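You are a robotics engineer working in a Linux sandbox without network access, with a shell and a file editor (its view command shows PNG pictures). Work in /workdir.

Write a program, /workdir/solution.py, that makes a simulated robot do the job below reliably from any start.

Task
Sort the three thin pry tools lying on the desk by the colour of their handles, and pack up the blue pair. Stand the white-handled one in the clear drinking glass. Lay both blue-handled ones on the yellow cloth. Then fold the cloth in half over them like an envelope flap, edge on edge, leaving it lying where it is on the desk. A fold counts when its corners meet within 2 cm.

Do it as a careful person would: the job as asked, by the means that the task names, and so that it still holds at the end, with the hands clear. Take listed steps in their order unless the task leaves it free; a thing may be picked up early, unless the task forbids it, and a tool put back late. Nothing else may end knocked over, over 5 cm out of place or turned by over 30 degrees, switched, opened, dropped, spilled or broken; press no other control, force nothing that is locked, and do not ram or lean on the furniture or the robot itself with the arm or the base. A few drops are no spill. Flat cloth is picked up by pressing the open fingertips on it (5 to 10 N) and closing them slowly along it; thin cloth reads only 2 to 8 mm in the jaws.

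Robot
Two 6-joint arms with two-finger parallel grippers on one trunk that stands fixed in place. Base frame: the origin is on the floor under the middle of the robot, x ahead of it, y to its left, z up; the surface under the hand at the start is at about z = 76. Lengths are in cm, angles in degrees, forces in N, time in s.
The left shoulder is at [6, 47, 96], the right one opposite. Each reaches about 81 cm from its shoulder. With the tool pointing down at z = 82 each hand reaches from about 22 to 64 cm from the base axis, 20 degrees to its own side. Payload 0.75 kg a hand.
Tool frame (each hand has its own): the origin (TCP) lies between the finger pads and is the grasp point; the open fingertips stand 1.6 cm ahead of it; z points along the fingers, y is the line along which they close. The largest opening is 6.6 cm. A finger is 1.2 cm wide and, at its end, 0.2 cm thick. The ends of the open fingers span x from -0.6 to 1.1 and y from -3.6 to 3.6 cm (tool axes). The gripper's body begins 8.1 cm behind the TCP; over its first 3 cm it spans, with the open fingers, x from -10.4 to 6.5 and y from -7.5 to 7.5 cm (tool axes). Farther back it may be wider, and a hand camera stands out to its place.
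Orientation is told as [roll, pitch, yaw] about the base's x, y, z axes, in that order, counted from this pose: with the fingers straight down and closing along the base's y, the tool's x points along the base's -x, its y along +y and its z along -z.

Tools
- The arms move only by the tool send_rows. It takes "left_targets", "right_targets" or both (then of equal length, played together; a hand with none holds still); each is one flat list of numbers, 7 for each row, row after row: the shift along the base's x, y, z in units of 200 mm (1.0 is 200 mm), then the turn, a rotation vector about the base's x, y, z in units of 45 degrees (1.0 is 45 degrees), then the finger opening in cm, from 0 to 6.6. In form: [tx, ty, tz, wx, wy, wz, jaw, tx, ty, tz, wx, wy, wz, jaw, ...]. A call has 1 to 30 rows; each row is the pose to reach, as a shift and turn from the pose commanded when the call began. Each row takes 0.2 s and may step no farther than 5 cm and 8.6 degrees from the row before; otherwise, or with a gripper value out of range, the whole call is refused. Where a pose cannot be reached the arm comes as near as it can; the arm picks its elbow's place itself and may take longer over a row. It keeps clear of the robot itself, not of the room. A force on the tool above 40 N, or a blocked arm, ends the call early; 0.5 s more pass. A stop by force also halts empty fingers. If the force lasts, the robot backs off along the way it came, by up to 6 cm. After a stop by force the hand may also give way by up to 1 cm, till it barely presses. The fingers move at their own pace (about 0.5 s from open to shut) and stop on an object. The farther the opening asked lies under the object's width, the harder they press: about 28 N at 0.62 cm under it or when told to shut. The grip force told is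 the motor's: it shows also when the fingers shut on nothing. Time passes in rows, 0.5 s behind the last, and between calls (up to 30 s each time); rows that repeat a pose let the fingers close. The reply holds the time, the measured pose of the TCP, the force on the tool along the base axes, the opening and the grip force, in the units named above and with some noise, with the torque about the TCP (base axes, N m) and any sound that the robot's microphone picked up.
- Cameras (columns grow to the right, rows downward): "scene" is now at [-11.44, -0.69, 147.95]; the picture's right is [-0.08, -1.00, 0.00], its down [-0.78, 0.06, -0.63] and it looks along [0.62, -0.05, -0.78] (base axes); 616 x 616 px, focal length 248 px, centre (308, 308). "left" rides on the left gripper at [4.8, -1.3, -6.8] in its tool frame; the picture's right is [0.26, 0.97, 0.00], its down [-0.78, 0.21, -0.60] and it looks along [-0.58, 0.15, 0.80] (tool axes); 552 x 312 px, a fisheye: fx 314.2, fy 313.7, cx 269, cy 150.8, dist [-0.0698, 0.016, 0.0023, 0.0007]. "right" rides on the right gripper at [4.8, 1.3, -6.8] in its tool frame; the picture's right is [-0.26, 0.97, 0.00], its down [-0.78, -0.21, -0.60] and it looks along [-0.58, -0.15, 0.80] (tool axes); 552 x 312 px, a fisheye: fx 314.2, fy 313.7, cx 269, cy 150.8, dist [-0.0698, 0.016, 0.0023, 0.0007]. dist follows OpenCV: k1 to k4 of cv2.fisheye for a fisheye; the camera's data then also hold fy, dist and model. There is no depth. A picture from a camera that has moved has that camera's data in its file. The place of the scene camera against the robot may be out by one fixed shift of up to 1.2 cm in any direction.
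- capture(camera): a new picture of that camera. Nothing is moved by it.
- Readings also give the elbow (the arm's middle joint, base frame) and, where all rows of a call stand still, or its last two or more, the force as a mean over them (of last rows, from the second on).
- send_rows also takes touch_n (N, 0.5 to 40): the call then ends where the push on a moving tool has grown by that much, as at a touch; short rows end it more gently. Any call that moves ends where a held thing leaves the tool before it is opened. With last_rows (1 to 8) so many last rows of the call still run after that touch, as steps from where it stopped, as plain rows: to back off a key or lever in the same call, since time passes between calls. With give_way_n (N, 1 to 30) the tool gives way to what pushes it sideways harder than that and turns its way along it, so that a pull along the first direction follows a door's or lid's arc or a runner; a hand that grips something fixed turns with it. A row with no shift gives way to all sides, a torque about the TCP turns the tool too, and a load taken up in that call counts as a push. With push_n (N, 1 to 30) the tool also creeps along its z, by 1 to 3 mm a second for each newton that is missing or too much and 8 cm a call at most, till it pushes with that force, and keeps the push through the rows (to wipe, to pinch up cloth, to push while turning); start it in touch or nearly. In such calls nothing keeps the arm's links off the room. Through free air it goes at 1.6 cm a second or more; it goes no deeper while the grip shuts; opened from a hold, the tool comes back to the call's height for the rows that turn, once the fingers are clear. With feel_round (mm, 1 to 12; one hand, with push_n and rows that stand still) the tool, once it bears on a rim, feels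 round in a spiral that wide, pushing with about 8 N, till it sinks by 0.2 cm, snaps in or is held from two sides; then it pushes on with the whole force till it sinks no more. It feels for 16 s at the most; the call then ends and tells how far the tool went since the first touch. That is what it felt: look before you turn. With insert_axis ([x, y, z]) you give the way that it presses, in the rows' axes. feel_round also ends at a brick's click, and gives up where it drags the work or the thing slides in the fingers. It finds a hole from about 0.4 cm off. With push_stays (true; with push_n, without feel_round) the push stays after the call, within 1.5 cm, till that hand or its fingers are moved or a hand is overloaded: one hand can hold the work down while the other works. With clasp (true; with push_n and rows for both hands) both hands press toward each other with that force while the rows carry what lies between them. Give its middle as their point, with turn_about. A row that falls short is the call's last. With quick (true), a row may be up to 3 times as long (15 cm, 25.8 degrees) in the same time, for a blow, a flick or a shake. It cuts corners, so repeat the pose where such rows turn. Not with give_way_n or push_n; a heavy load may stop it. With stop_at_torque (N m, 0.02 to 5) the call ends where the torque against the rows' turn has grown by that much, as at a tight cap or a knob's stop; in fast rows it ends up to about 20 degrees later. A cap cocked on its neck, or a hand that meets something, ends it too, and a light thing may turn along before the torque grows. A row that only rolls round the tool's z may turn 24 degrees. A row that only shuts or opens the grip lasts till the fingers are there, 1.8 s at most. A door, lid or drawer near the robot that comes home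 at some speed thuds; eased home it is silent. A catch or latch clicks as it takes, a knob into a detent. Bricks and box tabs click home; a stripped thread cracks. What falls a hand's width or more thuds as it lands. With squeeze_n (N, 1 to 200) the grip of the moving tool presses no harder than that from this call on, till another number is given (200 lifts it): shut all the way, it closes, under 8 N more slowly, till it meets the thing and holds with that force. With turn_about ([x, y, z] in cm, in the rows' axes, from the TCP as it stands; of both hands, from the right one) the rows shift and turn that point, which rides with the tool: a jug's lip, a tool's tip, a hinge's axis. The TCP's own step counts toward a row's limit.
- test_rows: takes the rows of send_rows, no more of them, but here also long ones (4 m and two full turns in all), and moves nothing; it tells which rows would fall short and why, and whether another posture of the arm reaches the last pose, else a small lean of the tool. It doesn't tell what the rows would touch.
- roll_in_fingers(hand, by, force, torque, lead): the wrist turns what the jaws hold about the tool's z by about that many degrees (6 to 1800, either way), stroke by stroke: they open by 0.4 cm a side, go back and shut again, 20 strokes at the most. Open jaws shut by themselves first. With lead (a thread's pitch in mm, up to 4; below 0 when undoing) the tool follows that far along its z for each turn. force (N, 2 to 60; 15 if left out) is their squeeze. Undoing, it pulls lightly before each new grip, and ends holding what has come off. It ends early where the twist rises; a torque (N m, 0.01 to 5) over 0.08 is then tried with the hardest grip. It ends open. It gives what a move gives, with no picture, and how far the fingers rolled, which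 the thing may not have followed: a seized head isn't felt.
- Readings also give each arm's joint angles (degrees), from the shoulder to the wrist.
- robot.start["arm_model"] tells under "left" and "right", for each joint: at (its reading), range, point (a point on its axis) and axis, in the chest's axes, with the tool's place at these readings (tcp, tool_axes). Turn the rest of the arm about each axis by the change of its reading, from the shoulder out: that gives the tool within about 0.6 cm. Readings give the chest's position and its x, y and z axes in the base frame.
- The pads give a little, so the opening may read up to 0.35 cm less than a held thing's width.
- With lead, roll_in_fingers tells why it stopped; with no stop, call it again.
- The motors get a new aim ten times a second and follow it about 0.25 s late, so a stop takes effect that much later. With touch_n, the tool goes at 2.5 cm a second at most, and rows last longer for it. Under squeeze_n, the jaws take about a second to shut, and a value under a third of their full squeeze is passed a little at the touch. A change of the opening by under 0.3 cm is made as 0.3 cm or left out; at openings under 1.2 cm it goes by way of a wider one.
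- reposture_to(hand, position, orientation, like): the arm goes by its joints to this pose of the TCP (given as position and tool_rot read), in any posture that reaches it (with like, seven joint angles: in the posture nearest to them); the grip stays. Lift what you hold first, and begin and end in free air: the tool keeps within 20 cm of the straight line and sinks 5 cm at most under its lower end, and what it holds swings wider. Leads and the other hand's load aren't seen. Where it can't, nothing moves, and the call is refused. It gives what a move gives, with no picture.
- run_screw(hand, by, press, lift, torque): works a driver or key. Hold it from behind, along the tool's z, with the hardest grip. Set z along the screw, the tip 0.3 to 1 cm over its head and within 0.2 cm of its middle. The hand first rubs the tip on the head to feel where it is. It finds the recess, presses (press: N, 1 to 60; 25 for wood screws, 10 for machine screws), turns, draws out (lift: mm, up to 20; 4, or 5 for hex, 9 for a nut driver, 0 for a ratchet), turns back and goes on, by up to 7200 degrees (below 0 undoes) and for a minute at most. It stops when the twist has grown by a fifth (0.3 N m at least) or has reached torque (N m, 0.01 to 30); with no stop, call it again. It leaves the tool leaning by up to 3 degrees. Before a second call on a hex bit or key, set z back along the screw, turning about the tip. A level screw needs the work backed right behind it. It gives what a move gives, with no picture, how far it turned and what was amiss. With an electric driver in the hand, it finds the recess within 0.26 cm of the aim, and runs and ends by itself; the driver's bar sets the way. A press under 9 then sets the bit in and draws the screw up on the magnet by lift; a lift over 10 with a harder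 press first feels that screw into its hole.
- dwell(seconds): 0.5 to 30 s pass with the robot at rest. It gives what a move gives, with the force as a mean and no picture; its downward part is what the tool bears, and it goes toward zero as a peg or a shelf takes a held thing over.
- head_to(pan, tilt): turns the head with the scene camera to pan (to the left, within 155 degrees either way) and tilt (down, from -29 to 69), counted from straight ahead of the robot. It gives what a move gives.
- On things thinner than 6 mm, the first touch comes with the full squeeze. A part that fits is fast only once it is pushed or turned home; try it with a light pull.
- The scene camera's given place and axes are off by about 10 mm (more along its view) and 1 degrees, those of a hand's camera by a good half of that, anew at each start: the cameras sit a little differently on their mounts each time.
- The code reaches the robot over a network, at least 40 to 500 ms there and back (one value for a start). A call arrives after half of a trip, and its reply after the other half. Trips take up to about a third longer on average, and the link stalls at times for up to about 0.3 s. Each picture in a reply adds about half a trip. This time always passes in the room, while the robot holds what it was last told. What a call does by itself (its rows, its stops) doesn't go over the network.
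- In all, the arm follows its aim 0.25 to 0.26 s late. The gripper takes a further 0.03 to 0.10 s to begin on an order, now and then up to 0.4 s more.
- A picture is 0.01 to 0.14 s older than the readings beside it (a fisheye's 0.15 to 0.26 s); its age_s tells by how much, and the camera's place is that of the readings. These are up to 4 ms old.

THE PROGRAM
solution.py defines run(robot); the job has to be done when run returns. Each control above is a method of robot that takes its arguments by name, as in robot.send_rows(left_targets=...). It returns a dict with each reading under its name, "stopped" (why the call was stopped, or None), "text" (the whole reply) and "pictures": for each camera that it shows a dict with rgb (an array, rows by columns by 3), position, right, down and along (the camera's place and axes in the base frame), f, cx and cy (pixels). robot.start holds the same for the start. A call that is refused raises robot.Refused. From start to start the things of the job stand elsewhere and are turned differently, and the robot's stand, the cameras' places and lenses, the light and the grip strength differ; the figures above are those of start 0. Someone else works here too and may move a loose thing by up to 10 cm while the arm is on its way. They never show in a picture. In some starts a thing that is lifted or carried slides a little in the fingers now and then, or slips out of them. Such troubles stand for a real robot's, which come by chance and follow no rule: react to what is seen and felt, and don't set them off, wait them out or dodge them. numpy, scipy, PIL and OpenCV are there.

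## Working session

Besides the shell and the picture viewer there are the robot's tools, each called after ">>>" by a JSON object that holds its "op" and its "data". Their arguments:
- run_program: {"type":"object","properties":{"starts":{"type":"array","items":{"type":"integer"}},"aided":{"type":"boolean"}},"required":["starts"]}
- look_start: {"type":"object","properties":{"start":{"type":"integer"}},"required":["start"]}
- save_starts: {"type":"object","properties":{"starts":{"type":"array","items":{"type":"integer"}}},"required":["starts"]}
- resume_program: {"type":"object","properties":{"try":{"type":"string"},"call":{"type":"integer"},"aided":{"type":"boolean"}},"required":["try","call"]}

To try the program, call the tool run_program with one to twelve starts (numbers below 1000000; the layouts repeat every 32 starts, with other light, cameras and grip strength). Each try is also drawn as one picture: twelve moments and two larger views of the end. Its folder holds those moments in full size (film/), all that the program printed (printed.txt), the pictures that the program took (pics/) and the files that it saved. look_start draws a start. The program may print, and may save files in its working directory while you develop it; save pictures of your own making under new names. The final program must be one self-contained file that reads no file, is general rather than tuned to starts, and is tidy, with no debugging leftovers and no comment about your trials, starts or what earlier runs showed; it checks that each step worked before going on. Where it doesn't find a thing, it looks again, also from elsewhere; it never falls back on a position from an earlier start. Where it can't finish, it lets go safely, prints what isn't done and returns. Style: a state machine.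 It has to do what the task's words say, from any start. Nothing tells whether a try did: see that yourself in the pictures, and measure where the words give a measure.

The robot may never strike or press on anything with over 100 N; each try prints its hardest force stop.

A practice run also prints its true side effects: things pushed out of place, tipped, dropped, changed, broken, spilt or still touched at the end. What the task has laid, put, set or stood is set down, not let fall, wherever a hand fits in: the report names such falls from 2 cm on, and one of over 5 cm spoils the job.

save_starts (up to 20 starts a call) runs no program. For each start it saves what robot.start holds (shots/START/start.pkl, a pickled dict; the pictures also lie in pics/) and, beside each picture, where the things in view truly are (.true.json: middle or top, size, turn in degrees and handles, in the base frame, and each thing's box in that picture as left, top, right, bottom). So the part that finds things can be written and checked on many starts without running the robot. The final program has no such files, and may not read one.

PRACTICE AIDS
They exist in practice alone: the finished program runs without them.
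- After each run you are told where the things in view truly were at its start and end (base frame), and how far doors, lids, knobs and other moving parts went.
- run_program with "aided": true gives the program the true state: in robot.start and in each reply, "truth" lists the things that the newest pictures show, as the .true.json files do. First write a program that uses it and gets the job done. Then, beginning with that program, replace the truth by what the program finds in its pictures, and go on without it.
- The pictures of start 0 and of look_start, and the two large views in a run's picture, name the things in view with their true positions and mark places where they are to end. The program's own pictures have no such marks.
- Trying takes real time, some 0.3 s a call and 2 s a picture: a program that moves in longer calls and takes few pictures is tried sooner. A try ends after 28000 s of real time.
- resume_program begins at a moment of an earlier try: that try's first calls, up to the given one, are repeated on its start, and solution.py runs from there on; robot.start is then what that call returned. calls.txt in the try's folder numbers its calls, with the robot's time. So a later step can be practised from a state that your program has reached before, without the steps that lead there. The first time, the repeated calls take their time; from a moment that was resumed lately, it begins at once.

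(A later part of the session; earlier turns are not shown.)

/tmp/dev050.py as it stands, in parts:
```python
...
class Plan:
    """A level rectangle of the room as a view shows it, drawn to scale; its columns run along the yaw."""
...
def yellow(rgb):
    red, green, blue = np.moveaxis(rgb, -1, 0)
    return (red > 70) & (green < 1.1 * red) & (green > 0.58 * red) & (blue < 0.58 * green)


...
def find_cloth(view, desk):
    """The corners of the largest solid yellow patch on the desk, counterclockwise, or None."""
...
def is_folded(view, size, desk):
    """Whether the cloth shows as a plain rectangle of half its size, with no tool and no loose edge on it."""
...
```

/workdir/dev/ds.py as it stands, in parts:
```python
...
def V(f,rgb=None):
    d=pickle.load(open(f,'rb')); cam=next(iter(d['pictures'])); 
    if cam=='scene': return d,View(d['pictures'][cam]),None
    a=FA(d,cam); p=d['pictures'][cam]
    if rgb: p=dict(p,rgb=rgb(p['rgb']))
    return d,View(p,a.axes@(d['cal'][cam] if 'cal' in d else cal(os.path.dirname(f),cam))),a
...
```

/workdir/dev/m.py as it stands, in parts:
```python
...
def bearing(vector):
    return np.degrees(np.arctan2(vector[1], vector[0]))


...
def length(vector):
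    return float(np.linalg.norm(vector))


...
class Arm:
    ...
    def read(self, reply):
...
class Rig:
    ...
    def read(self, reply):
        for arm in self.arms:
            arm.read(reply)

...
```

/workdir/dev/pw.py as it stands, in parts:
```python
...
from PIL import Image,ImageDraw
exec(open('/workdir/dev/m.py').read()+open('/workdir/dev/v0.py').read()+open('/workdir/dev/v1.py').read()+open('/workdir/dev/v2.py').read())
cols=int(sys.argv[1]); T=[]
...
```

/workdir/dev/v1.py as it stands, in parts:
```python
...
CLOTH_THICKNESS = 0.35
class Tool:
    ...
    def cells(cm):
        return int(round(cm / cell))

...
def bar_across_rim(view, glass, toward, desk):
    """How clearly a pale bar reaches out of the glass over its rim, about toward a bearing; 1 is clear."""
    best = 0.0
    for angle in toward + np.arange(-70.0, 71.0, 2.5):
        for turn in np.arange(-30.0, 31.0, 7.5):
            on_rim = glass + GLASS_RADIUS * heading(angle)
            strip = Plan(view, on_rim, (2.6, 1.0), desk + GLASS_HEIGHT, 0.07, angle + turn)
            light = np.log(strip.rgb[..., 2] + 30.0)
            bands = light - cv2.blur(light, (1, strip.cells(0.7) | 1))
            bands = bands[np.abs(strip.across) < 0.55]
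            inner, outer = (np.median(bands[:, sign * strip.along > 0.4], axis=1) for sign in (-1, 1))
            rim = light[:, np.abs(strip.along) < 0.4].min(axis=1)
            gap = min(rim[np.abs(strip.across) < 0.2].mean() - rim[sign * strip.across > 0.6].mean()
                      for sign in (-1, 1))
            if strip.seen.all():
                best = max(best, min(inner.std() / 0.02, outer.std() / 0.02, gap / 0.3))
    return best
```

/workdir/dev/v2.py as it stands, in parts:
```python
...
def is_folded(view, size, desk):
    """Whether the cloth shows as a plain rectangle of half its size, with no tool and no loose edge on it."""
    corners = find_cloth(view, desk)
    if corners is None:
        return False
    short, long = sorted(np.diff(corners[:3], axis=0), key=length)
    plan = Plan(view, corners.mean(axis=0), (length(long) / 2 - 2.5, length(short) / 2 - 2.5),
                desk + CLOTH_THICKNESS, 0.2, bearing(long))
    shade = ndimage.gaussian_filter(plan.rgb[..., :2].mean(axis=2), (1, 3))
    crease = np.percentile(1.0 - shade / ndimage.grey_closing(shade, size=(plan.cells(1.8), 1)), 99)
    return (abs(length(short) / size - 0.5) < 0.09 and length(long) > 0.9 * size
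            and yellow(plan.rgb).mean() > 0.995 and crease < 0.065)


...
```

```bash
cd /workdir; python3 - <<'E'
s=open('dev/v1.py').read()
old="best = max(best, min(inner.std() / 0.02, outer.std() / 0.02, gap / 0.3))"
assert old in s
s=s.replace(old,"best = max(best, min(inner.std() / 0.02, outer.std() / 0.02, gap / 0.3), gap / 0.6)")
old='''"""How clearly a pale bar reaches out of the glass over its rim, about toward a bearing; 1 is clear."""'''
assert old in s
s=s.replace(old,'''"""How clearly a pale bar reaches out of the glass over its rim, about toward a bearing; 1 is clear.

    In glaring light only the gap that it makes in the dark rim shows, which counts half.
    """''')
open('dev/v1.py','w').write(s)
E
cat runs/074_start907/log.txt; cat > dev/q3.py <<'E'
exec(open('/workdir/dev/ds.py').read().split("if __name__")[0])
DESK=76.
def parts(view,size,desk):
    corners = find_cloth(view, desk)
    if corners is None: return None
    short, long = sorted(np.diff(corners[:3], axis=0), key=length)
    plan = Plan(view, corners.mean(axis=0), (length(long) / 2 - 2.5, length(short) / 2 - 2.5), desk + CLOTH_THICKNESS, 0.2, bearing(long))
    shade = ndimage.gaussian_filter(plan.rgb[..., :2].mean(axis=2), (1, 3))
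    crease = np.percentile(1.0 - shade / ndimage.grey_closing(shade, size=(plan.cells(1.8), 1)), 99)
    return length(short)/size, length(long)/size, yellow(plan.rgb).mean(), crease
np.set_printoptions(precision=3)
n=0
for f in sorted(glob.glob('runs/*/cap_*_checkfold_scene.pkl')):
    d,v,_=V(f)
    T=[t for t in d.get('truth') or [] if 'cloth' in t['name']]
    if not T: continue
    c=np.array(T[0]['own_corners']); size=length(c[0]-c[1]); g=max(length(c[0]-c[3]),length(c[1]-c[2]))
    p=parts(v,size,DESK); ok=is_folded(v,size,DESK); n+=1
    if ok!=(g<2.0) or (p and p[3]>0.05): print(f,round(size,1),round(g,1),ok,p and np.array(p))
print(n)
E
python3 dev/q3.py
```

```text
0 
al 0.6 1.7 foot 79.3 [-0.1  0.1 -0.1] [-16.4   7.1   4.9] g0.73/0/0.7 arch [1.1 0.5]  held [ 24.8 -16.6   0.2] [ 2.5 -2.3  2.8] tip [ 0.9 -1.7] LAID [ 24.8 -16.6   0.2] [ 0.7 -4.   1.5] 29.9 4.3 drag [1.1 0. ] [ 0.5 -0.1] g0.43/0/0.0 arch [1.2 0.4] [-0.  -3.2  0. ] held [ 0.9 -2.4  2.6] [-1.3 -0.7  0.4] tip [-0.3 -0.4] LAID [ 0.2 -1.1  1.4] [-1.3 -0.7  0.4] 1.8 1.5 drag [1.3 0.2] [-0.   0.6] Not done: fold the cloth
fmax 8.2
runs/026_start0/cap_22_checkfold_scene.pkl 32.3 3.3 True [0.563 1.049 1.    0.019]
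runs/026_start2/cap_20_checkfold_scene.pkl 32.4 2.1 True [0.509 1.002 1.    0.007]
runs/026_start4/cap_24_checkfold_scene.pkl 32.3 2.6 True [0.549 1.013 1.    0.006]
runs/026_start6/cap_20_checkfold_scene.pkl 32.4 2.6 True [0.509 1.011 1.    0.039]
runs/027_start18/cap_24_checkfold_scene.pkl 32.3 3.8 False [0.583 1.002 0.977 0.158]
runs/027_start43/cap_26_checkfold_scene.pkl 32.4 4.0 False [0.537 1.016 1.    0.194]
runs/038_start114/cap_37_checkfold_scene.pkl 32.3 13.7 False [0.546 1.006 0.948 0.265]
runs/038_start18/cap_37_checkfold_scene.pkl 32.4 14.4 False [0.558 1.    0.934 0.181]
runs/038_start50/cap_37_checkfold_scene.pkl 32.3 13.9 False [0.541 1.043 0.944 0.24 ]
runs/038_start82/cap_37_checkfold_scene.pkl 32.4 14.6 False [0.57  0.999 0.949 0.258]
runs/039_start114/cap_19_checkfold_scene.pkl 32.4 15.6 False [0.597 0.998 1.    0.1  ]
runs/039_start146/cap_19_checkfold_scene.pkl 32.4 14.3 False [0.559 1.016 1.    0.103]
runs/039_start18/cap_19_checkfold_scene.pkl 32.4 14.8 False [0.575 0.984 1.    0.098]
runs/039_start50/cap_19_checkfold_scene.pkl 32.5 14.0 False [0.559 1.016 1.    0.117]
runs/039_start82/cap_19_checkfold_scene.pkl 32.3 13.8 False [0.55  1.011 1.    0.135]
runs/040_start146/cap_53_checkfold_scene.pkl 32.2 4.8 False [0.525 1.028 0.972 0.218]
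runs/040_start18/cap_53_checkfold_scene.pkl 32.3 4.3 False [0.532 0.999 0.998 0.298]
runs/040_start82/cap_49_checkfold_scene.pkl 32.2 4.0 False [0.565 1.003 0.966 0.317]
runs/041_start178/cap_54_checkfold_scene.pkl 32.1 3.2 True [0.58  1.033 1.    0.005]
runs/041_start50/cap_52_checkfold_scene.pkl 32.0 2.9 True [0.571 1.057 1.    0.012]
runs/042_start50/cap_57_checkfold_scene.pkl 32.2 2.0 True [0.537 1.039 1.    0.011]
runs/044_start181/cap_49_checkfold_scene.pkl 32.2 3.1 True [0.556 1.041 1.    0.025]
runs/044_start21/cap_49_checkfold_scene.pkl 32.0 3.8 True [0.548 1.059 1.    0.027]
runs/045_start21/cap_50_checkfold_scene.pkl 32.2 2.2 True [0.536 1.04  1.    0.024]
runs/047_start21/cap_50_checkfold_scene.pkl 32.4 2.0 True [0.498 1.03  1.    0.016]
runs/047_start402/cap_54_checkfold_scene.pkl 32.2 11.3 False [0.532 1.053 1.    0.135]
runs/049_start509/cap_57_checkfold_scene.pkl 32.3 2.0 True [0.521 1.027 1.    0.019]
runs/055_start402/cap_20_checkfold_scene.pkl 32.2 10.5 False [0.53  1.058 1.    0.182]
runs/056_start402/cap_20_checkfold_scene.pkl 32.1 2.0 True [0.571 1.067 1.    0.011]
runs/057_start402/cap_20_checkfold_scene.pkl 32.2 2.3 True [0.582 1.044 1.    0.012]
runs/058_start402/cap_20_checkfold_scene.pkl 32.2 2.4 True [0.571 1.055 1.    0.013]
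runs/060_start594/cap_52_checkfold_scene.pkl 32.2 8.0 False [0.514 1.031 1.    0.205]
runs/061_start594/cap_15_checkfold_scene.pkl 32.2 2.5 True [0.577 1.042 1.    0.014]
runs/065_start459/cap_53_checkfold_scene.pkl 32.1 3.2 True [0.535 1.053 1.    0.034]
runs/065_start491/cap_53_checkfold_scene.pkl 31.9 2.1 True [0.562 1.047 1.    0.013]
runs/065_start900/cap_73_checkfold_scene.pkl 31.8 11.5 False [0.509 1.036 0.941 0.173]
runs/065_start903/cap_78_checkfold_scene.pkl 32.2 8.6 False [0.468 0.976 0.955 0.068]
runs/065_start904/cap_62_checkfold_scene.pkl 32.3 11.4 False [0.71  1.339 0.73  0.25 ]
runs/066_start1010/cap_53_checkfold_scene.pkl 32.0 2.1 True [0.577 1.024 1.    0.011]
runs/066_start1106/cap_53_checkfold_scene.pkl 32.2 2.1 True [0.533 1.011 1.    0.012]
runs/066_start715/cap_59_checkfold_scene.pkl 32.0 2.0 True [0.548 1.033 1.    0.038]
runs/066_start978/cap_52_checkfold_scene.pkl 32.1 2.2 True [0.577 1.047 1.    0.013]
runs/074_start1330/cap_53_checkfold_scene.pkl 32.2 2.4 True [0.586 1.047 1.    0.012]
runs/074_start843/cap_56_checkfold_scene.pkl 31.7 1.9 True [0.564 1.082 1.    0.062]
runs/074_start907/cap_53_checkfold_scene.pkl 31.9 1.8 True [0.536 1.03  1.    0.063]
runs/074_start939/cap_58_checkfold_scene.pkl 32.0 1.8 True [0.583 1.067 1.    0.051]
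157
```

```bash
cd /workdir; sed -i 's/crease < 0.065/crease < 0.08/' dev/v1.py dev/v2.py; grep -n "crease <" dev/v*.py; bash dev/final.sh; cp solution.py dev/solution_075.py; grep -n -i "truth\|pickle\|open(\|debug\|start [0-9]" solution.py
```

```text
dev/v2.py:54:            and yellow(plan.rgb).mean() > 0.995 and crease < 0.08)
unused ['_', '__init__']
undefined ['trouble']
1308 lines
```

>>> {"op": "run_program", "data": {"starts": [2000,2001,2002,2003,2004,2005,2006,2007,2008,2009,2010,2011]}}

```text
start 2000: the program ran to its end; ended at 424 s after 323 calls; force stops 0; side effects: none; picture: runs/075_start2000/film.png
truly, at the start (base frame, cm): pry tool middle [30.3, 24.0, 76.4], turned -90.0 degrees; beaker top [45.5, 28.1, 77.2], turned 105.0 degrees; pry tool middle [30.3, 19.0, 76.4], turned -90.0 degrees; microfibre cloth middle [40.3, -7.3, 76.3], its own corners [[23.8, 9.7, 76.3], [23.5, -22.7, 76.4], [55.8, -23.5, 76.5], [56.0, 8.8, 76.7]], 100% lying open; pry tool middle [30.3, 14.0, 76.4], turned -90.0 degrees; right desk area top [40.2, -7.2, 76.0], turned -90.0 degrees; rinsing glass middle [45.5, 28.1, 80.6], turned 105.0 degrees; joystick middle [66.9, 14.8, 89.3], turned to -0.0 degrees (shut 0.0, open -12.0); start button middle [64.6, 7.4, 81.1], slid to -0.0 (shut 0.0, open 0.3); coin button middle [67.9, 27.0, 87.5], slid to -0.0 (shut 0.0, open 0.3); task lamp switch middle [54.6, -26.2, 78.8], slid to 0.0 (shut 0.0, open 0.7); select button middle [67.5, 2.5, 81.1], slid to -0.0 (shut 0.0, open 0.3); b button middle [72.7, 3.9, 85.8], slid to -0.0 (shut 0.0, open 0.3); arcade control panel middle [72.1, 8.9, 85.3], turned to -0.0 degrees (shut 0.0, open 75.0); a button middle [74.9, 0.8, 86.0], slid to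 -0.0 (shut 0.0, open 0.3); circuit board middle [65.9, 39.8, 76.9], turned -38.0 degrees
truly, at the end (base frame, cm): pry tool middle [46.0, 29.3, 82.6], turned -21.0 degrees; beaker top [45.5, 28.1, 77.2], turned 105.0 degrees; microfibre cloth middle [32.2, -6.8, 76.7], its own corners [[24.4, 9.7, 76.3], [24.1, -22.6, 76.5], [24.7, -22.3, 77.5], [24.4, 9.6, 77.1]], 51% lying open; right desk area top [40.2, -7.2, 76.0], turned -90.0 degrees; rinsing glass middle [45.5, 28.1, 80.6], turned 105.0 degrees; task lamp switch middle [54.6, -26.2, 78.8], slid to 0.0 (shut 0.0, open 0.7); joystick middle [66.9, 14.8, 89.3], turned to -0.0 degrees (shut 0.0, open -12.0); nippers handle middle [60.3, 46.7, 76.7], turned to -0.0 degrees (shut 0.0, open 14.0); wall lamp button middle [63.0, -61.1, 98.2], slid to -0.0 (shut 0.0, open 0.3); blue nippers middle [63.2, 45.8, 76.7], turned -129.0 degrees; circuit board middle [65.9, 39.8, 76.9], turned -38.0 degrees
truly, parts that move: joystick turns from 0 (shut) to -12 (open) degrees: -0 at the start, -0 to -0 on the way, -0 at the end; start button slides from 0 (shut) to 3 (open) mm: -0 at the start, -0 to -0 on the way, -0 at the end; coin button slides from 0 (shut) to 3 (open) mm: -0 at the start, -0 to -0 on the way, -0 at the end; task lamp switch slides from 0 (shut) to 7 (open) mm: 0 at the start, 0 to 0 on the way, 0 at the end; select button slides from 0 (shut) to 3 (open) mm: -0 at the start, -0 to -0 on the way, -0 at the end; b button slides from 0 (shut) to 3 (open) mm: -0 at the start, -0 to -0 on the way, -0 at the end; arcade control panel turns from 0 (shut) to 75 (open) degrees: -0 at the start, -0 to -0 on the way, -0 at the end; a button slides from 0 (shut) to 3 (open) mm: -0 at the start, -0 to -0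 on the way, -0 at the end
pick_white: the white tool is not where it was
Done.

start 2001: the program ran to its end; ended at 373 s after 324 calls; force stops 0; side effects: none; picture: runs/075_start2001/film.png
truly, at the start (base frame, cm): pry tool middle [30.3, 24.0, 76.4], turned -90.0 degrees; beaker top [46.7, 28.1, 77.2], turned 169.0 degrees; pry tool middle [30.3, 19.0, 76.4], turned -90.0 degrees; microfibre cloth middle [40.3, -7.3, 76.3], its own corners [[23.8, 9.7, 76.3], [23.5, -22.7, 76.4], [55.8, -23.5, 76.5], [56.0, 8.7, 76.7]], 100% lying open; pry tool middle [30.3, 14.0, 76.4], turned -90.0 degrees; right desk area top [40.2, -7.2, 76.0], turned -90.0 degrees; rinsing glass middle [46.7, 28.1, 80.6], turned 169.0 degrees; coin button middle [67.9, 27.0, 87.5], slid to -0.0 (shut 0.0, open 0.3); joystick middle [66.9, 14.8, 89.3], turned to -0.0 degrees (shut 0.0, open -12.0); start button middle [64.6, 7.4, 81.1], slid to -0.0 (shut 0.0, open 0.3); task lamp switch middle [54.6, -26.2, 78.8], slid to 0.0 (shut 0.0, open 0.7); select button middle [67.5, 2.4, 81.1], slid to -0.0 (shut 0.0, open 0.3); nippers handle middle [60.3, 46.7, 76.7], turned to -0.0 degrees (shut 0.0, open 14.0); screen link lead middle [78.6, 31.4, 98.8]; circuit board middle [65.9, 39.8, 76.9], turned -38.0 degrees; blue nippers middle [63.2, 45.8, 76.7], turned -129.0 degrees
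truly, at the end (base frame, cm): pry tool middle [46.6, 29.3, 82.6], turned 152.0 degrees; microfibre cloth middle [32.1, -6.5, 76.7], its own corners [[24.4, 9.7, 76.3], [24.4, -22.6, 76.4], [24.0, -21.6, 77.4], [25.0, 10.4, 77.2]], 52% lying open; right desk area top [40.2, -7.2, 76.0], turned -90.0 degrees; rinsing glass middle [46.7, 28.1, 80.6], turned 169.0 degrees; joystick middle [66.9, 14.8, 89.3], turned to -0.0 degrees (shut 0.0, open -12.0); monitor power button middle [73.3, -39.6, 100.6], slid to -0.0 (shut 0.0, open 0.2); wall lamp button middle [63.0, -61.2, 98.2], slid to -0.0 (shut 0.0, open 0.3); blue nippers middle [63.2, 45.8, 76.7], turned -129.0 degrees; circuit board middle [65.9, 39.8, 76.9], turned -38.0 degrees
truly, parts that move: coin button slides from 0 (shut) to 3 (open) mm: -0 at the start, -0 to -0 on the way, -0 at the end; joystick turns from 0 (shut) to -12 (open) degrees: -0 at the start, -0 to -0 on the way, -0 at the end; start button slides from 0 (shut) to 3 (open) mm: -0 at the start, -0 to -0 on the way, -0 at the end; task lamp switch slides from 0 (shut) to 7 (open) mm: 0 at the start, 0 to 0 on the way, 0 at the end; select button slides from 0 (shut) to 3 (open) mm: -0 at the start, -0 to -0 on the way, -0 at the end; nippers handle turns from 0 (shut) to 14 (open) degrees: -0 at the start, -0 to -0 on the way, -0 at the end; b button slides from 0 (shut) to 3 (open) mm: -0 at the start, -0 to -0 on the way, -0 at the end; arcade control panel turns from 0 (shut) to 75 (open) degrees: -0 at the start, -0 to -0 on the way, -0 at the end
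Done.

start 2002: the program ran to its end; ended at 374 s after 324 calls; force stops 0; side effects: none; picture: runs/075_start2002/film.png
truly, at the start (base frame, cm): pry tool middle [59.6, -32.7, 76.4], turned -135.0 degrees; beaker top [64.9, -49.8, 77.2], turned 30.0 degrees; pry tool middle [56.0, -36.2, 76.4], turned -135.0 degrees; microfibre cloth middle [44.5, -61.9, 76.3], its own corners [[44.8, -38.3, 76.3], [21.8, -61.0, 76.4], [44.1, -84.4, 76.5], [67.0, -61.7, 76.7]], 100% lying open; pry tool middle [52.5, -39.8, 76.4], turned -135.0 degrees; right desk area top [44.5, -61.8, 76.0], turned -135.0 degrees; rinsing glass middle [64.9, -49.8, 80.6], turned 30.0 degrees
truly, at the end (base frame, cm): pry tool middle [65.8, -49.0, 82.6], turned 172.0 degrees; beaker top [64.9, -49.8, 77.2], turned 30.0 degrees; microfibre cloth middle [38.3, -56.0, 76.7], its own corners [[45.5, -39.3, 76.3], [22.1, -61.0, 76.3], [20.8, -59.6, 76.6], [45.5, -39.2, 76.9]], 53% lying open; right desk area top [44.5, -61.8, 76.0], turned -135.0 degrees; rinsing glass middle [64.9, -49.8, 80.6], turned 30.0 degrees
truly, parts that move: task lamp switch slides from 0 (shut) to 7 (open) mm: 0 at the start, 0 to 0 on the way, 0 at the end; start button slides from 0 (shut) to 3 (open) mm: -0 at the start, -0 to -0 on the way, -0 at the end; joystick turns from 0 (shut) to -12 (open) degrees: -0 at the start, -0 to -0 on the way, -0 at the end; arcade control panel turns from 0 (shut) to 75 (open) degrees: -0 at the start, -0 to -0 on the way, -0 at the end; r button slides from 0 (shut) to 3 (open) mm: -0 at the start, -0 to -0 on the way, -0 at the end; l button slides from 0 (shut) to 3 (open) mm: -0 at the start, -0 to -0 on the way, -0 at the end; select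 button slides from 0 (shut) to 3 (open) mm: -0 at the start, -0 to -0 on the way, -0 at the end; b button slides from 0 (shut) to 3 (open) mm: -0 at the start, -0 to -0 on the way, -0 at the end
Done.

start 2003: the program ran to its end; ended at 354 s after 303 calls; force stops 0; side effects: none; picture: runs/075_start2003/film.png
truly, at the start (base frame, cm): pry tool middle [30.3, 24.0, 76.4], turned -90.0 degrees; beaker top [46.0, 24.5, 77.2], turned -146.0 degrees; pry tool middle [30.3, 19.0, 76.4], turned -90.0 degrees; microfibre cloth middle [40.3, -7.3, 76.3], its own corners [[23.8, 9.7, 76.3], [23.5, -22.7, 76.4], [55.8, -23.5, 76.5], [56.0, 8.7, 76.7]], 100% lying open; pry tool middle [30.3, 14.0, 76.4], turned -90.0 degrees; right desk area top [40.2, -7.2, 76.0], turned -90.0 degrees; rinsing glass middle [46.0, 24.5, 80.6], turned -146.0 degrees; joystick middle [66.9, 14.8, 89.3], turned to -0.0 degrees (shut 0.0, open -12.0); coin button middle [67.9, 27.0, 87.5], slid to -0.0 (shut 0.0, open 0.3); task lamp switch middle [54.6, -26.2, 78.8], slid to 0.0 (shut 0.0, open 0.7); start button middle [64.6, 7.4, 81.1], slid to -0.0 (shut 0.0, open 0.3); nippers handle middle [60.3, 46.7, 76.7], turned to -0.0 degrees (shut 0.0, open 14.0); arcade control panel middle [72.1, 8.9, 85.3], turned to -0.0 degrees (shut 0.0, open 75.0)
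truly, at the end (base frame, cm): pry tool middle [46.8, 25.5, 82.6], turned -136.0 degrees; beaker top [46.0, 24.5, 77.2], turned -146.0 degrees; microfibre cloth middle [32.3, -6.8, 76.7], its own corners [[24.3, 9.7, 76.3], [24.4, -22.7, 76.5], [24.4, -22.2, 77.3], [24.9, 9.8, 77.1]], 51% lying open; right desk area top [40.2, -7.2, 76.0], turned -90.0 degrees; rinsing glass middle [46.0, 24.5, 80.6], turned -146.0 degrees; joystick middle [66.9, 14.8, 89.3], turned to -0.0 degrees (shut 0.0, open -12.0); monitor power button middle [73.3, -39.6, 100.6], slid to -0.0 (shut 0.0, open 0.2); nippers handle middle [60.3, 46.7, 76.7], turned to -0.0 degrees (shut 0.0, open 14.0); blue nippers middle [63.2, 45.8, 76.7], turned -129.0 degrees; circuit board middle [65.9, 39.8, 76.9], turned -38.0 degrees
truly, parts that move: joystick turns from 0 (shut) to -12 (open) degrees: -0 at the start, -0 to -0 on the way, -0 at the end; coin button slides from 0 (shut) to 3 (open) mm: -0 at the start, -0 to -0 on the way, -0 at the end; task lamp switch slides from 0 (shut) to 7 (open) mm: 0 at the start, 0 to 0 on the way, 0 at the end; start button slides from 0 (shut) to 3 (open) mm: -0 at the start, -0 to -0 on the way, -0 at the end; nippers handle turns from 0 (shut) to 14 (open) degrees: -0 at the start, -0 to -0 on the way, -0 at the end; arcade control panel turns from 0 (shut) to 75 (open) degrees: -0 at the start, -0 to -0 on the way, -0 at the end; wall lamp button slides from 0 (shut) to 3 (open) mm: -0 at the start, -0 to -0 on the way, -0 at the end; select button slides from 0 (shut) to 3 (open) mm: -0 at the start, -0 to -0 on the way, -0 at the end
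pick_blue: the blue tool is not where it was
Done.

start 2004: the program ran to its end; ended at 468 s after 336 calls; force stops 0; side effects: none; picture: runs/075_start2004/film.png
truly, at the start (base frame, cm): pry tool middle [30.3, 24.0, 76.4], turned -90.0 degrees; beaker top [46.4, 17.3, 77.2], turned 1.0 degrees; pry tool middle [30.3, 19.0, 76.4], turned -90.0 degrees; microfibre cloth middle [40.3, -7.3, 76.3], its own corners [[23.8, 9.7, 76.3], [23.5, -22.7, 76.4], [55.8, -23.5, 76.5], [56.0, 8.7, 76.7]], 100% lying open; pry tool middle [30.3, 14.0, 76.4], turned -90.0 degrees; right desk area top [40.2, -7.2, 76.0], turned -90.0 degrees; rinsing glass middle [46.4, 17.3, 80.6], turned 1.0 degrees; joystick middle [66.9, 14.8, 89.3], turned to -0.0 degrees (shut 0.0, open -12.0); coin button middle [67.9, 27.0, 87.5], slid to -0.0 (shut 0.0, open 0.3); start button middle [64.6, 7.4, 81.1], slid to -0.0 (shut 0.0, open 0.3); task lamp switch middle [54.6, -26.2, 78.8], slid to 0.0 (shut 0.0, open 0.7); arcade control panel middle [72.1, 8.9, 85.3], turned to -0.0 degrees (shut 0.0, open 75.0); select button middle [67.5, 2.4, 81.1], slid to -0.0 (shut 0.0, open 0.3); circuit board middle [65.9, 39.8, 76.9], turned -38.0 degrees; nippers handle middle [60.3, 46.7, 76.7], turned to -0.0 degrees (shut 0.0, open 14.0); screen link lead middle [78.6, 31.4, 98.8]
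truly, at the end (base frame, cm): pry tool middle [47.1, 18.2, 82.6], turned 157.0 degrees; beaker top [46.4, 17.3, 77.2], turned 1.0 degrees; microfibre cloth middle [31.9, -6.8, 76.7], its own corners [[24.1, 9.5, 76.3], [24.3, -22.8, 76.5], [24.1, -22.4, 77.3], [23.9, 9.6, 77.0]], 52% lying open; right desk area top [40.2, -7.2, 76.0], turned -90.0 degrees; rinsing glass middle [46.4, 17.3, 80.6], turned 1.0 degrees; task lamp switch middle [54.6, -26.2, 78.8], slid to 0.0 (shut 0.0, open 0.7); joystick middle [66.9, 14.8, 89.3], turned to -0.0 degrees (shut 0.0, open -12.0); nippers handle middle [60.3, 46.7, 76.7], turned to -0.0 degrees (shut 0.0, open 14.0); wall lamp button middle [63.0, -61.2, 98.2], slid to -0.0 (shut 0.0, open 0.3); blue nippers middle [63.2, 45.8, 76.7], turned -129.0 degrees; circuit board middle [65.9, 39.8, 76.9], turned -38.0 degrees
truly, parts that move: joystick turns from 0 (shut) to -12 (open) degrees: -0 at the start, -0 to -0 on the way, -0 at the end; coin button slides from 0 (shut) to 3 (open) mm: -0 at the start, -0 to -0 on the way, -0 at the end; start button slides from 0 (shut) to 3 (open) mm: -0 at the start, -0 to -0 on the way, -0 at the end; task lamp switch slides from 0 (shut) to 7 (open) mm: 0 at the start, 0 to 0 on the way, 0 at the end; arcade control panel turns from 0 (shut) to 75 (open) degrees: -0 at the start, -0 to -0 on the way, -0 at the end; select button slides from 0 (shut) to 3 (open) mm: -0 at the start, -0 to -0 on the way, -0 at the end; nippers handle turns from 0 (shut) to 14 (open) degrees: -0 at the start, -0 to -0 on the way, -0 at the end; wall lamp button slides from 0 (shut) to 3 (open) mm: -0 at the start, -0 to -0 on the way, -0 at the end
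Done.

start 2005: the program ran to its end; ended at 351 s after 317 calls; force stops 0; side effects: none; picture: runs/075_start2005/film.png
truly, at the start (base frame, cm): pry tool middle [30.3, 24.0, 76.4], turned -90.0 degrees; pry tool middle [30.3, 19.0, 76.4], turned -90.0 degrees; microfibre cloth middle [40.3, -7.3, 76.3], its own corners [[23.8, 9.7, 76.3], [23.5, -22.7, 76.4], [55.8, -23.5, 76.5], [56.0, 8.7, 76.7]], 100% lying open; pry tool middle [30.3, 14.0, 76.4], turned -90.0 degrees; right desk area top [40.2, -7.2, 76.0], turned -90.0 degrees; rinsing glass middle [49.1, 15.3, 80.6], turned -165.0 degrees; coin button middle [67.9, 27.0, 87.5], slid to -0.0 (shut 0.0, open 0.3); joystick middle [66.9, 14.8, 89.3], turned to -0.0 degrees (shut 0.0, open -12.0); nippers handle middle [60.3, 46.7, 76.7], turned to -0.0 degrees (shut 0.0, open 14.0); circuit board middle [65.9, 39.8, 76.9], turned -38.0 degrees; blue nippers middle [63.2, 45.8, 76.7], turned -129.0 degrees; screen link lead middle [78.6, 31.4, 98.8]; arcade control panel middle [72.1, 8.9, 85.3], turned to -0.0 degrees (shut 0.0, open 75.0); video plug middle [69.1, 42.5, 76.8], turned -38.0 degrees; select button middle [67.5, 2.4, 81.1], slid to -0.0 (shut 0.0, open 0.3); board power plug middle [70.2, 40.9, 76.7], turned -38.0 degrees
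truly, at the end (base frame, cm): pry tool middle [49.8, 16.3, 82.6], turned 155.0 degrees; beaker top [49.1, 15.3, 77.2], turned -165.0 degrees; microfibre cloth middle [32.2, -6.5, 76.7], its own corners [[24.5, 9.6, 76.3], [24.8, -22.7, 76.4], [23.6, -21.4, 77.4], [24.6, 10.2, 76.9]], 52% lying open; right desk area top [40.2, -7.2, 76.0], turned -90.0 degrees; rinsing glass middle [49.1, 15.3, 80.6], turned -165.0 degrees; task lamp switch middle [54.6, -26.2, 78.8], slid to 0.0 (shut 0.0, open 0.7); joystick middle [66.9, 14.8, 89.3], turned to -0.0 degrees (shut 0.0, open -12.0); monitor power button middle [73.3, -39.6, 100.6], slid to -0.0 (shut 0.0, open 0.2); wall lamp button middle [63.0, -61.2, 98.2], slid to -0.0 (shut 0.0, open 0.3); blue nippers middle [63.2, 45.8, 76.7], turned -129.0 degrees; circuit board middle [65.9, 39.8, 76.9], turned -38.0 degrees
truly, parts that move: coin button slides from 0 (shut) to 3 (open) mm: -0 at the start, -0 to -0 on the way, -0 at the end; joystick turns from 0 (shut) to -12 (open) degrees: -0 at the start, -0 to -0 on the way, -0 at the end; nippers handle turns from 0 (shut) to 14 (open) degrees: -0 at the start, -0 to -0 on the way, -0 at the end; arcade control panel turns from 0 (shut) to 75 (open) degrees: -0 at the start, -0 to -0 on the way, -0 at the end; select button slides from 0 (shut) to 3 (open) mm: -0 at the start, -0 to -0 on the way, -0 at the end; b button slides from 0 (shut) to 3 (open) mm: -0 at the start, -0 to -0 on the way, -0 at the end; a button slides from 0 (shut) to 3 (open) mm: -0 at the start, -0 to -0 on the way, -0 at the end; r button slides from 0 (shut) to 3 (open) mm: -0 at the start, -0 to -0 on the way, -0 at the end
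Done.

start 2006: the program ran to its end; ended at 351 s after 313 calls; force stops 0; side effects: none; picture: runs/075_start2006/film.png
truly, at the start (base frame, cm): pry tool middle [30.3, 24.0, 76.4], turned -90.0 degrees; beaker top [44.7, 23.5, 77.2], turned 86.0 degrees; pry tool middle [30.3, 19.0, 76.4], turned -90.0 degrees; microfibre cloth middle [40.3, -7.3, 76.3], its own corners [[23.8, 9.7, 76.3], [23.5, -22.7, 76.4], [55.8, -23.5, 76.5], [56.0, 8.7, 76.7]], 100% lying open; pry tool middle [30.3, 14.0, 76.4], turned -90.0 degrees; right desk area top [40.2, -7.2, 76.0], turned -90.0 degrees; rinsing glass middle [44.7, 23.5, 80.6], turned 86.0 degrees; joystick middle [66.9, 14.8, 89.3], turned to -0.0 degrees (shut 0.0, open -12.0); coin button middle [67.9, 27.0, 87.5], slid to -0.0 (shut 0.0, open 0.3); start button middle [64.6, 7.4, 81.1], slid to -0.0 (shut 0.0, open 0.3); circuit board middle [65.9, 39.8, 76.9], turned -38.0 degrees; nippers handle middle [60.3, 46.7, 76.7], turned to -0.0 degrees (shut 0.0, open 14.0); blue nippers middle [63.2, 45.8, 76.7], turned -129.0 degrees; arcade control panel middle [72.1, 8.9, 85.3], turned to -0.0 degrees (shut 0.0, open 75.0); select button middle [67.5, 2.4, 81.1], slid to -0.0 (shut 0.0, open 0.3); screen link lead middle [78.6, 31.4, 98.8]
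truly, at the end (base frame, cm): pry tool middle [45.6, 24.4, 82.6], turned 2.0 degrees; beaker top [44.7, 23.5, 77.2], turned 86.0 degrees; microfibre cloth middle [32.3, -6.3, 76.7], its own corners [[24.7, 10.4, 76.3], [23.7, -21.9, 76.5], [24.1, -21.4, 77.2], [25.7, 10.5, 77.2]], 51% lying open; right desk area top [40.2, -7.2, 76.0], turned -90.0 degrees; rinsing glass middle [44.7, 23.5, 80.6], turned 86.0 degrees; task lamp switch middle [54.6, -26.2, 78.8], slid to 0.0 (shut 0.0, open 0.7); joystick middle [66.9, 14.8, 89.3], turned to -0.0 degrees (shut 0.0, open -12.0); nippers handle middle [60.3, 46.7, 76.7], turned to -0.0 degrees (shut 0.0, open 14.0); blue nippers middle [63.2, 45.8, 76.7], turned -129.0 degrees; circuit board middle [65.9, 39.8, 76.9], turned -38.0 degrees
truly, parts that move: joystick turns from 0 (shut) to -12 (open) degrees: -0 at the start, -0 to -0 on the way, -0 at the end; coin button slides from 0 (shut) to 3 (open) mm: -0 at the start, -0 to -0 on the way, -0 at the end; start button slides from 0 (shut) to 3 (open) mm: -0 at the start, -0 to -0 on the way, -0 at the end; nippers handle turns from 0 (shut) to 14 (open) degrees: -0 at the start, -0 to -0 on the way, -0 at the end; arcade control panel turns from 0 (shut) to 75 (open) degrees: -0 at the start, -0 to -0 on the way, -0 at the end; select button slides from 0 (shut) to 3 (open) mm: -0 at the start, -0 to -0 on the way, -0 at the end; monitor power button slides from 0 (shut) to 2 (open) mm: -0 at the start, -0 to -0 on the way, -0 at the end; b button slides from 0 (shut) to 3 (open) mm: -0 at the start, -0 to -0 on the way, -0 at the end
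pick_white: the white tool is not where it was
Done.

start 2007: the program ran to its end; ended at 362 s after 318 calls; force stops 0; side effects: none; picture: runs/075_start2007/film.png
truly, at the start (base frame, cm): pry tool middle [30.3, 24.0, 76.4], turned -90.0 degrees; beaker top [47.7, 22.4, 77.2], turned -5.0 degrees; pry tool middle [30.3, 19.0, 76.4], turned -90.0 degrees; microfibre cloth middle [40.3, -7.3, 76.3], its own corners [[23.8, 9.7, 76.3], [23.5, -22.7, 76.4], [55.8, -23.5, 76.5], [56.0, 8.7, 76.7]], 100% lying open; pry tool middle [30.3, 14.0, 76.4], turned -90.0 degrees; right desk area top [40.2, -7.2, 76.0], turned -90.0 degrees; rinsing glass middle [47.7, 22.4, 80.6], turned -5.0 degrees; task lamp switch middle [54.6, -26.2, 78.8], slid to 0.0 (shut 0.0, open 0.7); start button middle [64.6, 7.4, 81.1], slid to -0.0 (shut 0.0, open 0.3); coin button middle [67.9, 27.0, 87.5], slid to -0.0 (shut 0.0, open 0.3); select button middle [67.5, 2.4, 81.1], slid to -0.0 (shut 0.0, open 0.3); joystick middle [66.9, 14.8, 89.3], turned to -0.0 degrees (shut 0.0, open -12.0); nippers handle middle [60.3, 46.7, 76.7], turned to -0.0 degrees (shut 0.0, open 14.0); b button middle [72.7, 3.9, 85.8], slid to -0.0 (shut 0.0, open 0.3); screen link lead middle [78.6, 31.4, 98.8]; blue nippers middle [63.2, 45.8, 76.7], turned -129.0 degrees
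truly, at the end (base frame, cm): pry tool middle [48.2, 23.4, 82.6], turned 170.0 degrees; beaker top [47.7, 22.4, 77.2], turned -5.0 degrees; microfibre cloth middle [32.1, -6.7, 76.7], its own corners [[23.9, 9.6, 76.3], [24.4, -22.7, 76.5], [24.2, -22.0, 77.4], [24.2, 9.7, 77.0]], 51% lying open; right desk area top [40.2, -7.2, 76.0], turned -90.0 degrees; rinsing glass middle [47.7, 22.4, 80.6], turned -5.0 degrees; task lamp switch middle [54.6, -26.2, 78.8], slid to 0.0 (shut 0.0, open 0.7); joystick middle [66.9, 14.8, 89.3], turned to -0.0 degrees (shut 0.0, open -12.0); blue nippers middle [63.2, 45.8, 76.7], turned -129.0 degrees; circuit board middle [65.9, 39.8, 76.9], turned -38.0 degrees
truly, parts that move: task lamp switch slides from 0 (shut) to 7 (open) mm: 0 at the start, 0 to 0 on the way, 0 at the end; start button slides from 0 (shut) to 3 (open) mm: -0 at the start, -0 to -0 on the way, -0 at the end; coin button slides from 0 (shut) to 3 (open) mm: -0 at the start, -0 to -0 on the way, -0 at the end; select button slides from 0 (shut) to 3 (open) mm: -0 at the start, -0 to -0 on the way, -0 at the end; joystick turns from 0 (shut) to -12 (open) degrees: -0 at the start, -0 to -0 on the way, -0 at the end; nippers handle turns from 0 (shut) to 14 (open) degrees: -0 at the start, -0 to -0 on the way, -0 at the end; b button slides from 0 (shut) to 3 (open) mm: -0 at the start, -0 to -0 on the way, -0 at the end; arcade control panel turns from 0 (shut) to 75 (open) degrees: -0 at the start, -0 to -0 on the way, -0 at the end
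Done.

start 2008: the program ran to its end; ended at 354 s after 308 calls; force stops 0; side effects: none; picture: runs/075_start2008/film.png
truly, at the start (base frame, cm): pry tool middle [30.3, 24.0, 76.4], turned -90.0 degrees; beaker top [45.1, 17.7, 77.2], turned 13.0 degrees; pry tool middle [30.3, 19.0, 76.4], turned -90.0 degrees; microfibre cloth middle [40.3, -7.3, 76.3], its own corners [[23.8, 9.7, 76.3], [23.5, -22.7, 76.4], [55.8, -23.5, 76.5], [56.0, 8.7, 76.7]], 100% lying open; pry tool middle [30.3, 14.0, 76.4], turned -90.0 degrees; right desk area top [40.2, -7.2, 76.0], turned -90.0 degrees; rinsing glass middle [45.1, 17.7, 80.6], turned 13.0 degrees; task lamp switch middle [54.6, -26.2, 78.8], slid to 0.0 (shut 0.0, open 0.7); start button middle [64.6, 7.4, 81.1], slid to -0.0 (shut 0.0, open 0.3); select button middle [67.5, 2.4, 81.1], slid to -0.0 (shut 0.0, open 0.3); joystick middle [66.9, 14.8, 89.3], turned to -0.0 degrees (shut 0.0, open -12.0); coin button middle [67.9, 27.0, 87.5], slid to -0.0 (shut 0.0, open 0.3); b button middle [72.7, 3.9, 85.8], slid to -0.0 (shut 0.0, open 0.3); arcade control panel middle [72.1, 8.9, 85.3], turned to -0.0 degrees (shut 0.0, open 75.0); a button middle [74.9, 0.8, 86.0], slid to -0.0 (shut 0.0, open 0.3); r button middle [76.2, -2.8, 85.6], slid to -0.0 (shut 0.0, open 0.3)
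truly, at the end (base frame, cm): pry tool middle [45.4, 18.9, 82.6], turned 93.0 degrees; beaker top [45.1, 17.7, 77.2], turned 13.0 degrees; microfibre cloth middle [32.4, -6.6, 76.7], its own corners [[24.9, 10.5, 76.3], [23.6, -21.8, 76.5], [24.3, -22.2, 77.3], [25.2, 9.5, 77.1]], 52% lying open; right desk area top [40.2, -7.2, 76.0], turned -90.0 degrees; rinsing glass middle [45.1, 17.7, 80.6], turned 13.0 degrees; task lamp switch middle [54.6, -26.2, 78.8], slid to 0.0 (shut 0.0, open 0.7); joystick middle [66.9, 14.8, 89.3], turned to -0.0 degrees (shut 0.0, open -12.0); nippers handle middle [60.3, 46.7, 76.7], turned to -0.0 degrees (shut 0.0, open 14.0); wall lamp button middle [63.0, -61.2, 98.2], slid to -0.0 (shut 0.0, open 0.3); blue nippers middle [63.2, 45.8, 76.7], turned -129.0 degrees; circuit board middle [65.9, 39.8, 76.9], turned -38.0 degrees
truly, parts that move: task lamp switch slides from 0 (shut) to 7 (open) mm: 0 at the start, 0 to 0 on the way, 0 at the end; start button slides from 0 (shut) to 3 (open) mm: -0 at the start, -0 to -0 on the way, -0 at the end; select button slides from 0 (shut) to 3 (open) mm: -0 at the start, -0 to -0 on the way, -0 at the end; joystick turns from 0 (shut) to -12 (open) degrees: -0 at the start, -0 to -0 on the way, -0 at the end; coin button slides from 0 (shut) to 3 (open) mm: -0 at the start, -0 to -0 on the way, -0 at the end; b button slides from 0 (shut) to 3 (open) mm: -0 at the start, -0 to -0 on the way, -0 at the end; arcade control panel turns from 0 (shut) to 75 (open) degrees: -0 at the start, -0 to -0 on the way, -0 at the end; a button slides from 0 (shut) to 3 (open) mm: -0 at the start, -0 to -0 on the way, -0 at the end
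pick_blue: the blue tool is not where it was
Done.

start 2009: the program ran to its end; ended at 386 s after 354 calls; force stops 0; side effects: none; picture: runs/075_start2009/film.png
truly, at the start (base frame, cm): pry tool middle [30.3, 19.0, 76.4], turned -90.0 degrees; pry tool middle [30.3, 14.0, 76.4], turned -90.0 degrees; microfibre cloth middle [40.3, -12.3, 76.3], its own corners [[23.8, 4.7, 76.3], [23.5, -27.7, 76.4], [55.8, -28.5, 76.5], [56.0, 3.7, 76.7]], 100% lying open; pry tool middle [30.3, 9.0, 76.4], turned -90.0 degrees; right desk area top [40.2, -12.2, 76.0], turned -90.0 degrees; rinsing glass middle [45.1, 19.9, 80.6], turned 154.0 degrees; joystick middle [66.9, 9.8, 89.3], turned to -0.0 degrees (shut 0.0, open -12.0); coin button middle [67.9, 22.0, 87.5], slid to -0.0 (shut 0.0, open 0.3); start button middle [64.6, 2.4, 81.1], slid to -0.0 (shut 0.0, open 0.3); select button middle [67.5, -2.6, 81.1], slid to -0.0 (shut 0.0, open 0.3); arcade control panel middle [72.1, 3.9, 85.3], turned to -0.0 degrees (shut 0.0, open 75.0); circuit board middle [65.9, 34.8, 76.9], turned -38.0 degrees; nippers handle middle [60.3, 41.7, 76.7], turned to -0.0 degrees (shut 0.0, open 14.0); b button middle [72.7, -1.1, 85.8], slid to -0.0 (shut 0.0, open 0.3)
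truly, at the end (base frame, cm): pry tool middle [45.3, 21.0, 82.6], turned 157.0 degrees; beaker top [45.1, 19.9, 77.2], turned 154.0 degrees; pry tool middle [32.2, -5.3, 76.8], turned -2.0 degrees; microfibre cloth middle [30.7, -12.4, 77.0], its own corners [[25.1, 4.9, 76.3], [22.3, -27.0, 76.3], [22.4, -26.9, 76.9], [25.8, 4.8, 77.6]], 45% lying open; pry tool middle [30.3, -6.1, 76.8], turned 173.0 degrees; right desk area top [40.2, -12.2, 76.0], turned -90.0 degrees; rinsing glass middle [45.1, 19.9, 80.6], turned 154.0 degrees; nippers handle middle [60.3, 41.7, 76.7], turned to -0.0 degrees (shut 0.0, open 14.0); blue nippers middle [63.2, 40.8, 76.7], turned -129.0 degrees; monitor power button middle [73.3, -44.6, 100.6], slid to -0.0 (shut 0.0, open 0.2); circuit board middle [65.9, 34.8, 76.9], turned -38.0 degrees; joystick middle [66.9, 9.8, 89.3], turned to -0.0 degrees (shut 0.0, open -12.0)
truly, parts that move: joystick turns from 0 (shut) to -12 (open) degrees: -0 at the start, -0 to -0 on the way, -0 at the end; coin button slides from 0 (shut) to 3 (open) mm: -0 at the start, -0 to -0 on the way, -0 at the end; start button slides from 0 (shut) to 3 (open) mm: -0 at the start, -0 to -0 on the way, -0 at the end; select button slides from 0 (shut) to 3 (open) mm: -0 at the start, -0 to -0 on the way, -0 at the end; arcade control panel turns from 0 (shut) to 75 (open) degrees: -0 at the start, -0 to -0 on the way, -0 at the end; nippers handle turns from 0 (shut) to 14 (open) degrees: -0 at the start, -0 to -0 on the way, -0 at the end; b button slides from 0 (shut) to 3 (open) mm: -0 at the start, -0 to -0 on the way, -0 at the end; a button slides from 0 (shut) to 3 (open) mm: -0 at the start, -0 to -0 on the way, -0 at the end
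Not done: fold the cloth

start 2010: the program ran to its end; ended at 336 s after 284 calls; force stops 0; side effects: none; picture: runs/075_start2010/film.png
truly, at the start (base frame, cm): pry tool middle [30.3, 24.0, 76.4], turned -90.0 degrees; beaker top [43.9, 16.2, 77.2], turned 167.0 degrees; pry tool middle [30.3, 19.0, 76.4], turned -90.0 degrees; microfibre cloth middle [40.3, -7.3, 76.3], its own corners [[23.8, 9.7, 76.3], [23.5, -22.7, 76.4], [55.8, -23.5, 76.5], [56.0, 8.7, 76.7]], 100% lying open; pry tool middle [30.3, 14.0, 76.4], turned -90.0 degrees; right desk area top [40.2, -7.2, 76.0], turned -90.0 degrees; rinsing glass middle [43.9, 16.2, 80.6], turned 167.0 degrees; coin button middle [67.9, 27.0, 87.5], slid to -0.0 (shut 0.0, open 0.3); joystick middle [66.9, 14.8, 89.3], turned to -0.0 degrees (shut 0.0, open -12.0); nippers handle middle [60.3, 46.7, 76.7], turned to -0.0 degrees (shut 0.0, open 14.0); blue nippers middle [63.2, 45.8, 76.7], turned -129.0 degrees; circuit board middle [65.9, 39.8, 76.9], turned -38.0 degrees; screen link lead middle [78.6, 31.4, 98.8]; start button middle [64.6, 7.4, 81.1], slid to -0.0 (shut 0.0, open 0.3); select button middle [67.5, 2.4, 81.1], slid to -0.0 (shut 0.0, open 0.3); video plug middle [69.1, 42.5, 76.8], turned -38.0 degrees
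truly, at the end (base frame, cm): pry tool middle [44.3, 17.3, 82.6], turned 99.0 degrees; beaker top [43.9, 16.2, 77.2], turned 167.0 degrees; microfibre cloth middle [32.3, -6.8, 76.7], its own corners [[24.4, 9.8, 76.3], [24.1, -22.5, 76.5], [24.6, -22.4, 77.3], [24.6, 9.4, 77.2]], 51% lying open; right desk area top [40.2, -7.2, 76.0], turned -90.0 degrees; rinsing glass middle [43.9, 16.2, 80.6], turned 167.0 degrees; task lamp switch middle [54.6, -26.2, 78.8], slid to 0.0 (shut 0.0, open 0.7); joystick middle [66.9, 14.8, 89.3], turned to -0.0 degrees (shut 0.0, open -12.0); nippers handle middle [60.3, 46.7, 76.7], turned to -0.0 degrees (shut 0.0, open 14.0); blue nippers middle [63.2, 45.8, 76.7], turned -129.0 degrees; circuit board middle [65.9, 39.8, 76.9], turned -38.0 degrees
truly, parts that move: coin button slides from 0 (shut) to 3 (open) mm: -0 at the start, -0 to -0 on the way, -0 at the end; joystick turns from 0 (shut) to -12 (open) degrees: -0 at the start, -0 to -0 on the way, -0 at the end; nippers handle turns from 0 (shut) to 14 (open) degrees: -0 at the start, -0 to -0 on the way, -0 at the end; start button slides from 0 (shut) to 3 (open) mm: -0 at the start, -0 to -0 on the way, -0 at the end; select button slides from 0 (shut) to 3 (open) mm: -0 at the start, -0 to -0 on the way, -0 at the end; b button slides from 0 (shut) to 3 (open) mm: -0 at the start, -0 to -0 on the way, -0 at the end; a button slides from 0 (shut) to 3 (open) mm: -0 at the start, -0 to -0 on the way, -0 at the end; wall lamp button slides from 0 (shut) to 3 (open) mm: -0 at the start, -0 to -0 on the way, -0 at the end
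Done.

start 2011: the program ran to its end; ended at 377 s after 309 calls; force stops 0; side effects: none; picture: runs/075_start2011/film.png
truly, at the start (base frame, cm): pry tool middle [30.3, 24.0, 76.4], turned -90.0 degrees; beaker top [45.4, 27.8, 77.2], turned 95.0 degrees; pry tool middle [30.3, 19.0, 76.4], turned -90.0 degrees; microfibre cloth middle [40.3, -7.3, 76.3], its own corners [[23.8, 9.7, 76.3], [23.5, -22.7, 76.4], [55.8, -23.5, 76.5], [56.0, 8.7, 76.7]], 100% lying open; pry tool middle [30.3, 14.0, 76.4], turned -90.0 degrees; right desk area top [40.2, -7.2, 76.0], turned -90.0 degrees; rinsing glass middle [45.4, 27.8, 80.6], turned 95.0 degrees; coin button middle [67.9, 27.0, 87.5], slid to -0.0 (shut 0.0, open 0.3); joystick middle [66.9, 14.8, 89.3], turned to -0.0 degrees (shut 0.0, open -12.0); nippers handle middle [60.3, 46.7, 76.7], turned to -0.0 degrees (shut 0.0, open 14.0); blue nippers middle [63.2, 45.8, 76.7], turned -129.0 degrees; circuit board middle [65.9, 39.8, 76.9], turned -38.0 degrees; screen link lead middle [78.6, 31.4, 98.8]; video plug middle [69.1, 42.5, 76.8], turned -38.0 degrees; start button middle [64.6, 7.4, 81.1], slid to -0.0 (shut 0.0, open 0.3); board power plug middle [70.2, 40.9, 76.7], turned -38.0 degrees
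truly, at the end (base frame, cm): pry tool middle [45.0, 29.0, 82.6], turned 123.0 degrees; microfibre cloth middle [32.4, -6.9, 76.7], its own corners [[24.7, 9.8, 76.3], [24.5, -22.6, 76.4], [24.2, -22.1, 77.7], [24.6, 9.2, 77.0]], 51% lying open; right desk area top [40.2, -7.2, 76.0], turned -90.0 degrees; rinsing glass middle [45.4, 27.8, 80.6], turned 95.0 degrees; task lamp switch middle [54.6, -26.2, 78.8], slid to 0.0 (shut 0.0, open 0.7); joystick middle [66.9, 14.8, 89.3], turned to -0.0 degrees (shut 0.0, open -12.0); nippers handle middle [60.3, 46.7, 76.7], turned to -0.0 degrees (shut 0.0, open 14.0); wall lamp button middle [63.0, -61.2, 98.2], slid to -0.0 (shut 0.0, open 0.3); blue nippers middle [63.2, 45.8, 76.7], turned -129.0 degrees; circuit board middle [65.9, 39.8, 76.9], turned -38.0 degrees
truly, parts that move: coin button slides from 0 (shut) to 3 (open) mm: -0 at the start, -0 to -0 on the way, -0 at the end; joystick turns from 0 (shut) to -12 (open) degrees: -0 at the start, -0 to -0 on the way, -0 at the end; nippers handle turns from 0 (shut) to 14 (open) degrees: -0 at the start, -0 to -0 on the way, -0 at the end; start button slides from 0 (shut) to 3 (open) mm: -0 at the start, -0 to -0 on the way, -0 at the end; select button slides from 0 (shut) to 3 (open) mm: -0 at the start, -0 to -0 on the way, -0 at the end; b button slides from 0 (shut) to 3 (open) mm: -0 at the start, -0 to -0 on the way, -0 at the end; arcade control panel turns from 0 (shut) to 75 (open) degrees: -0 at the start, -0 to -0 on the way, -0 at the end; a button slides from 0 (shut) to 3 (open) mm: -0 at the start, -0 to -0 on the way, -0 at the end
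Done.
```

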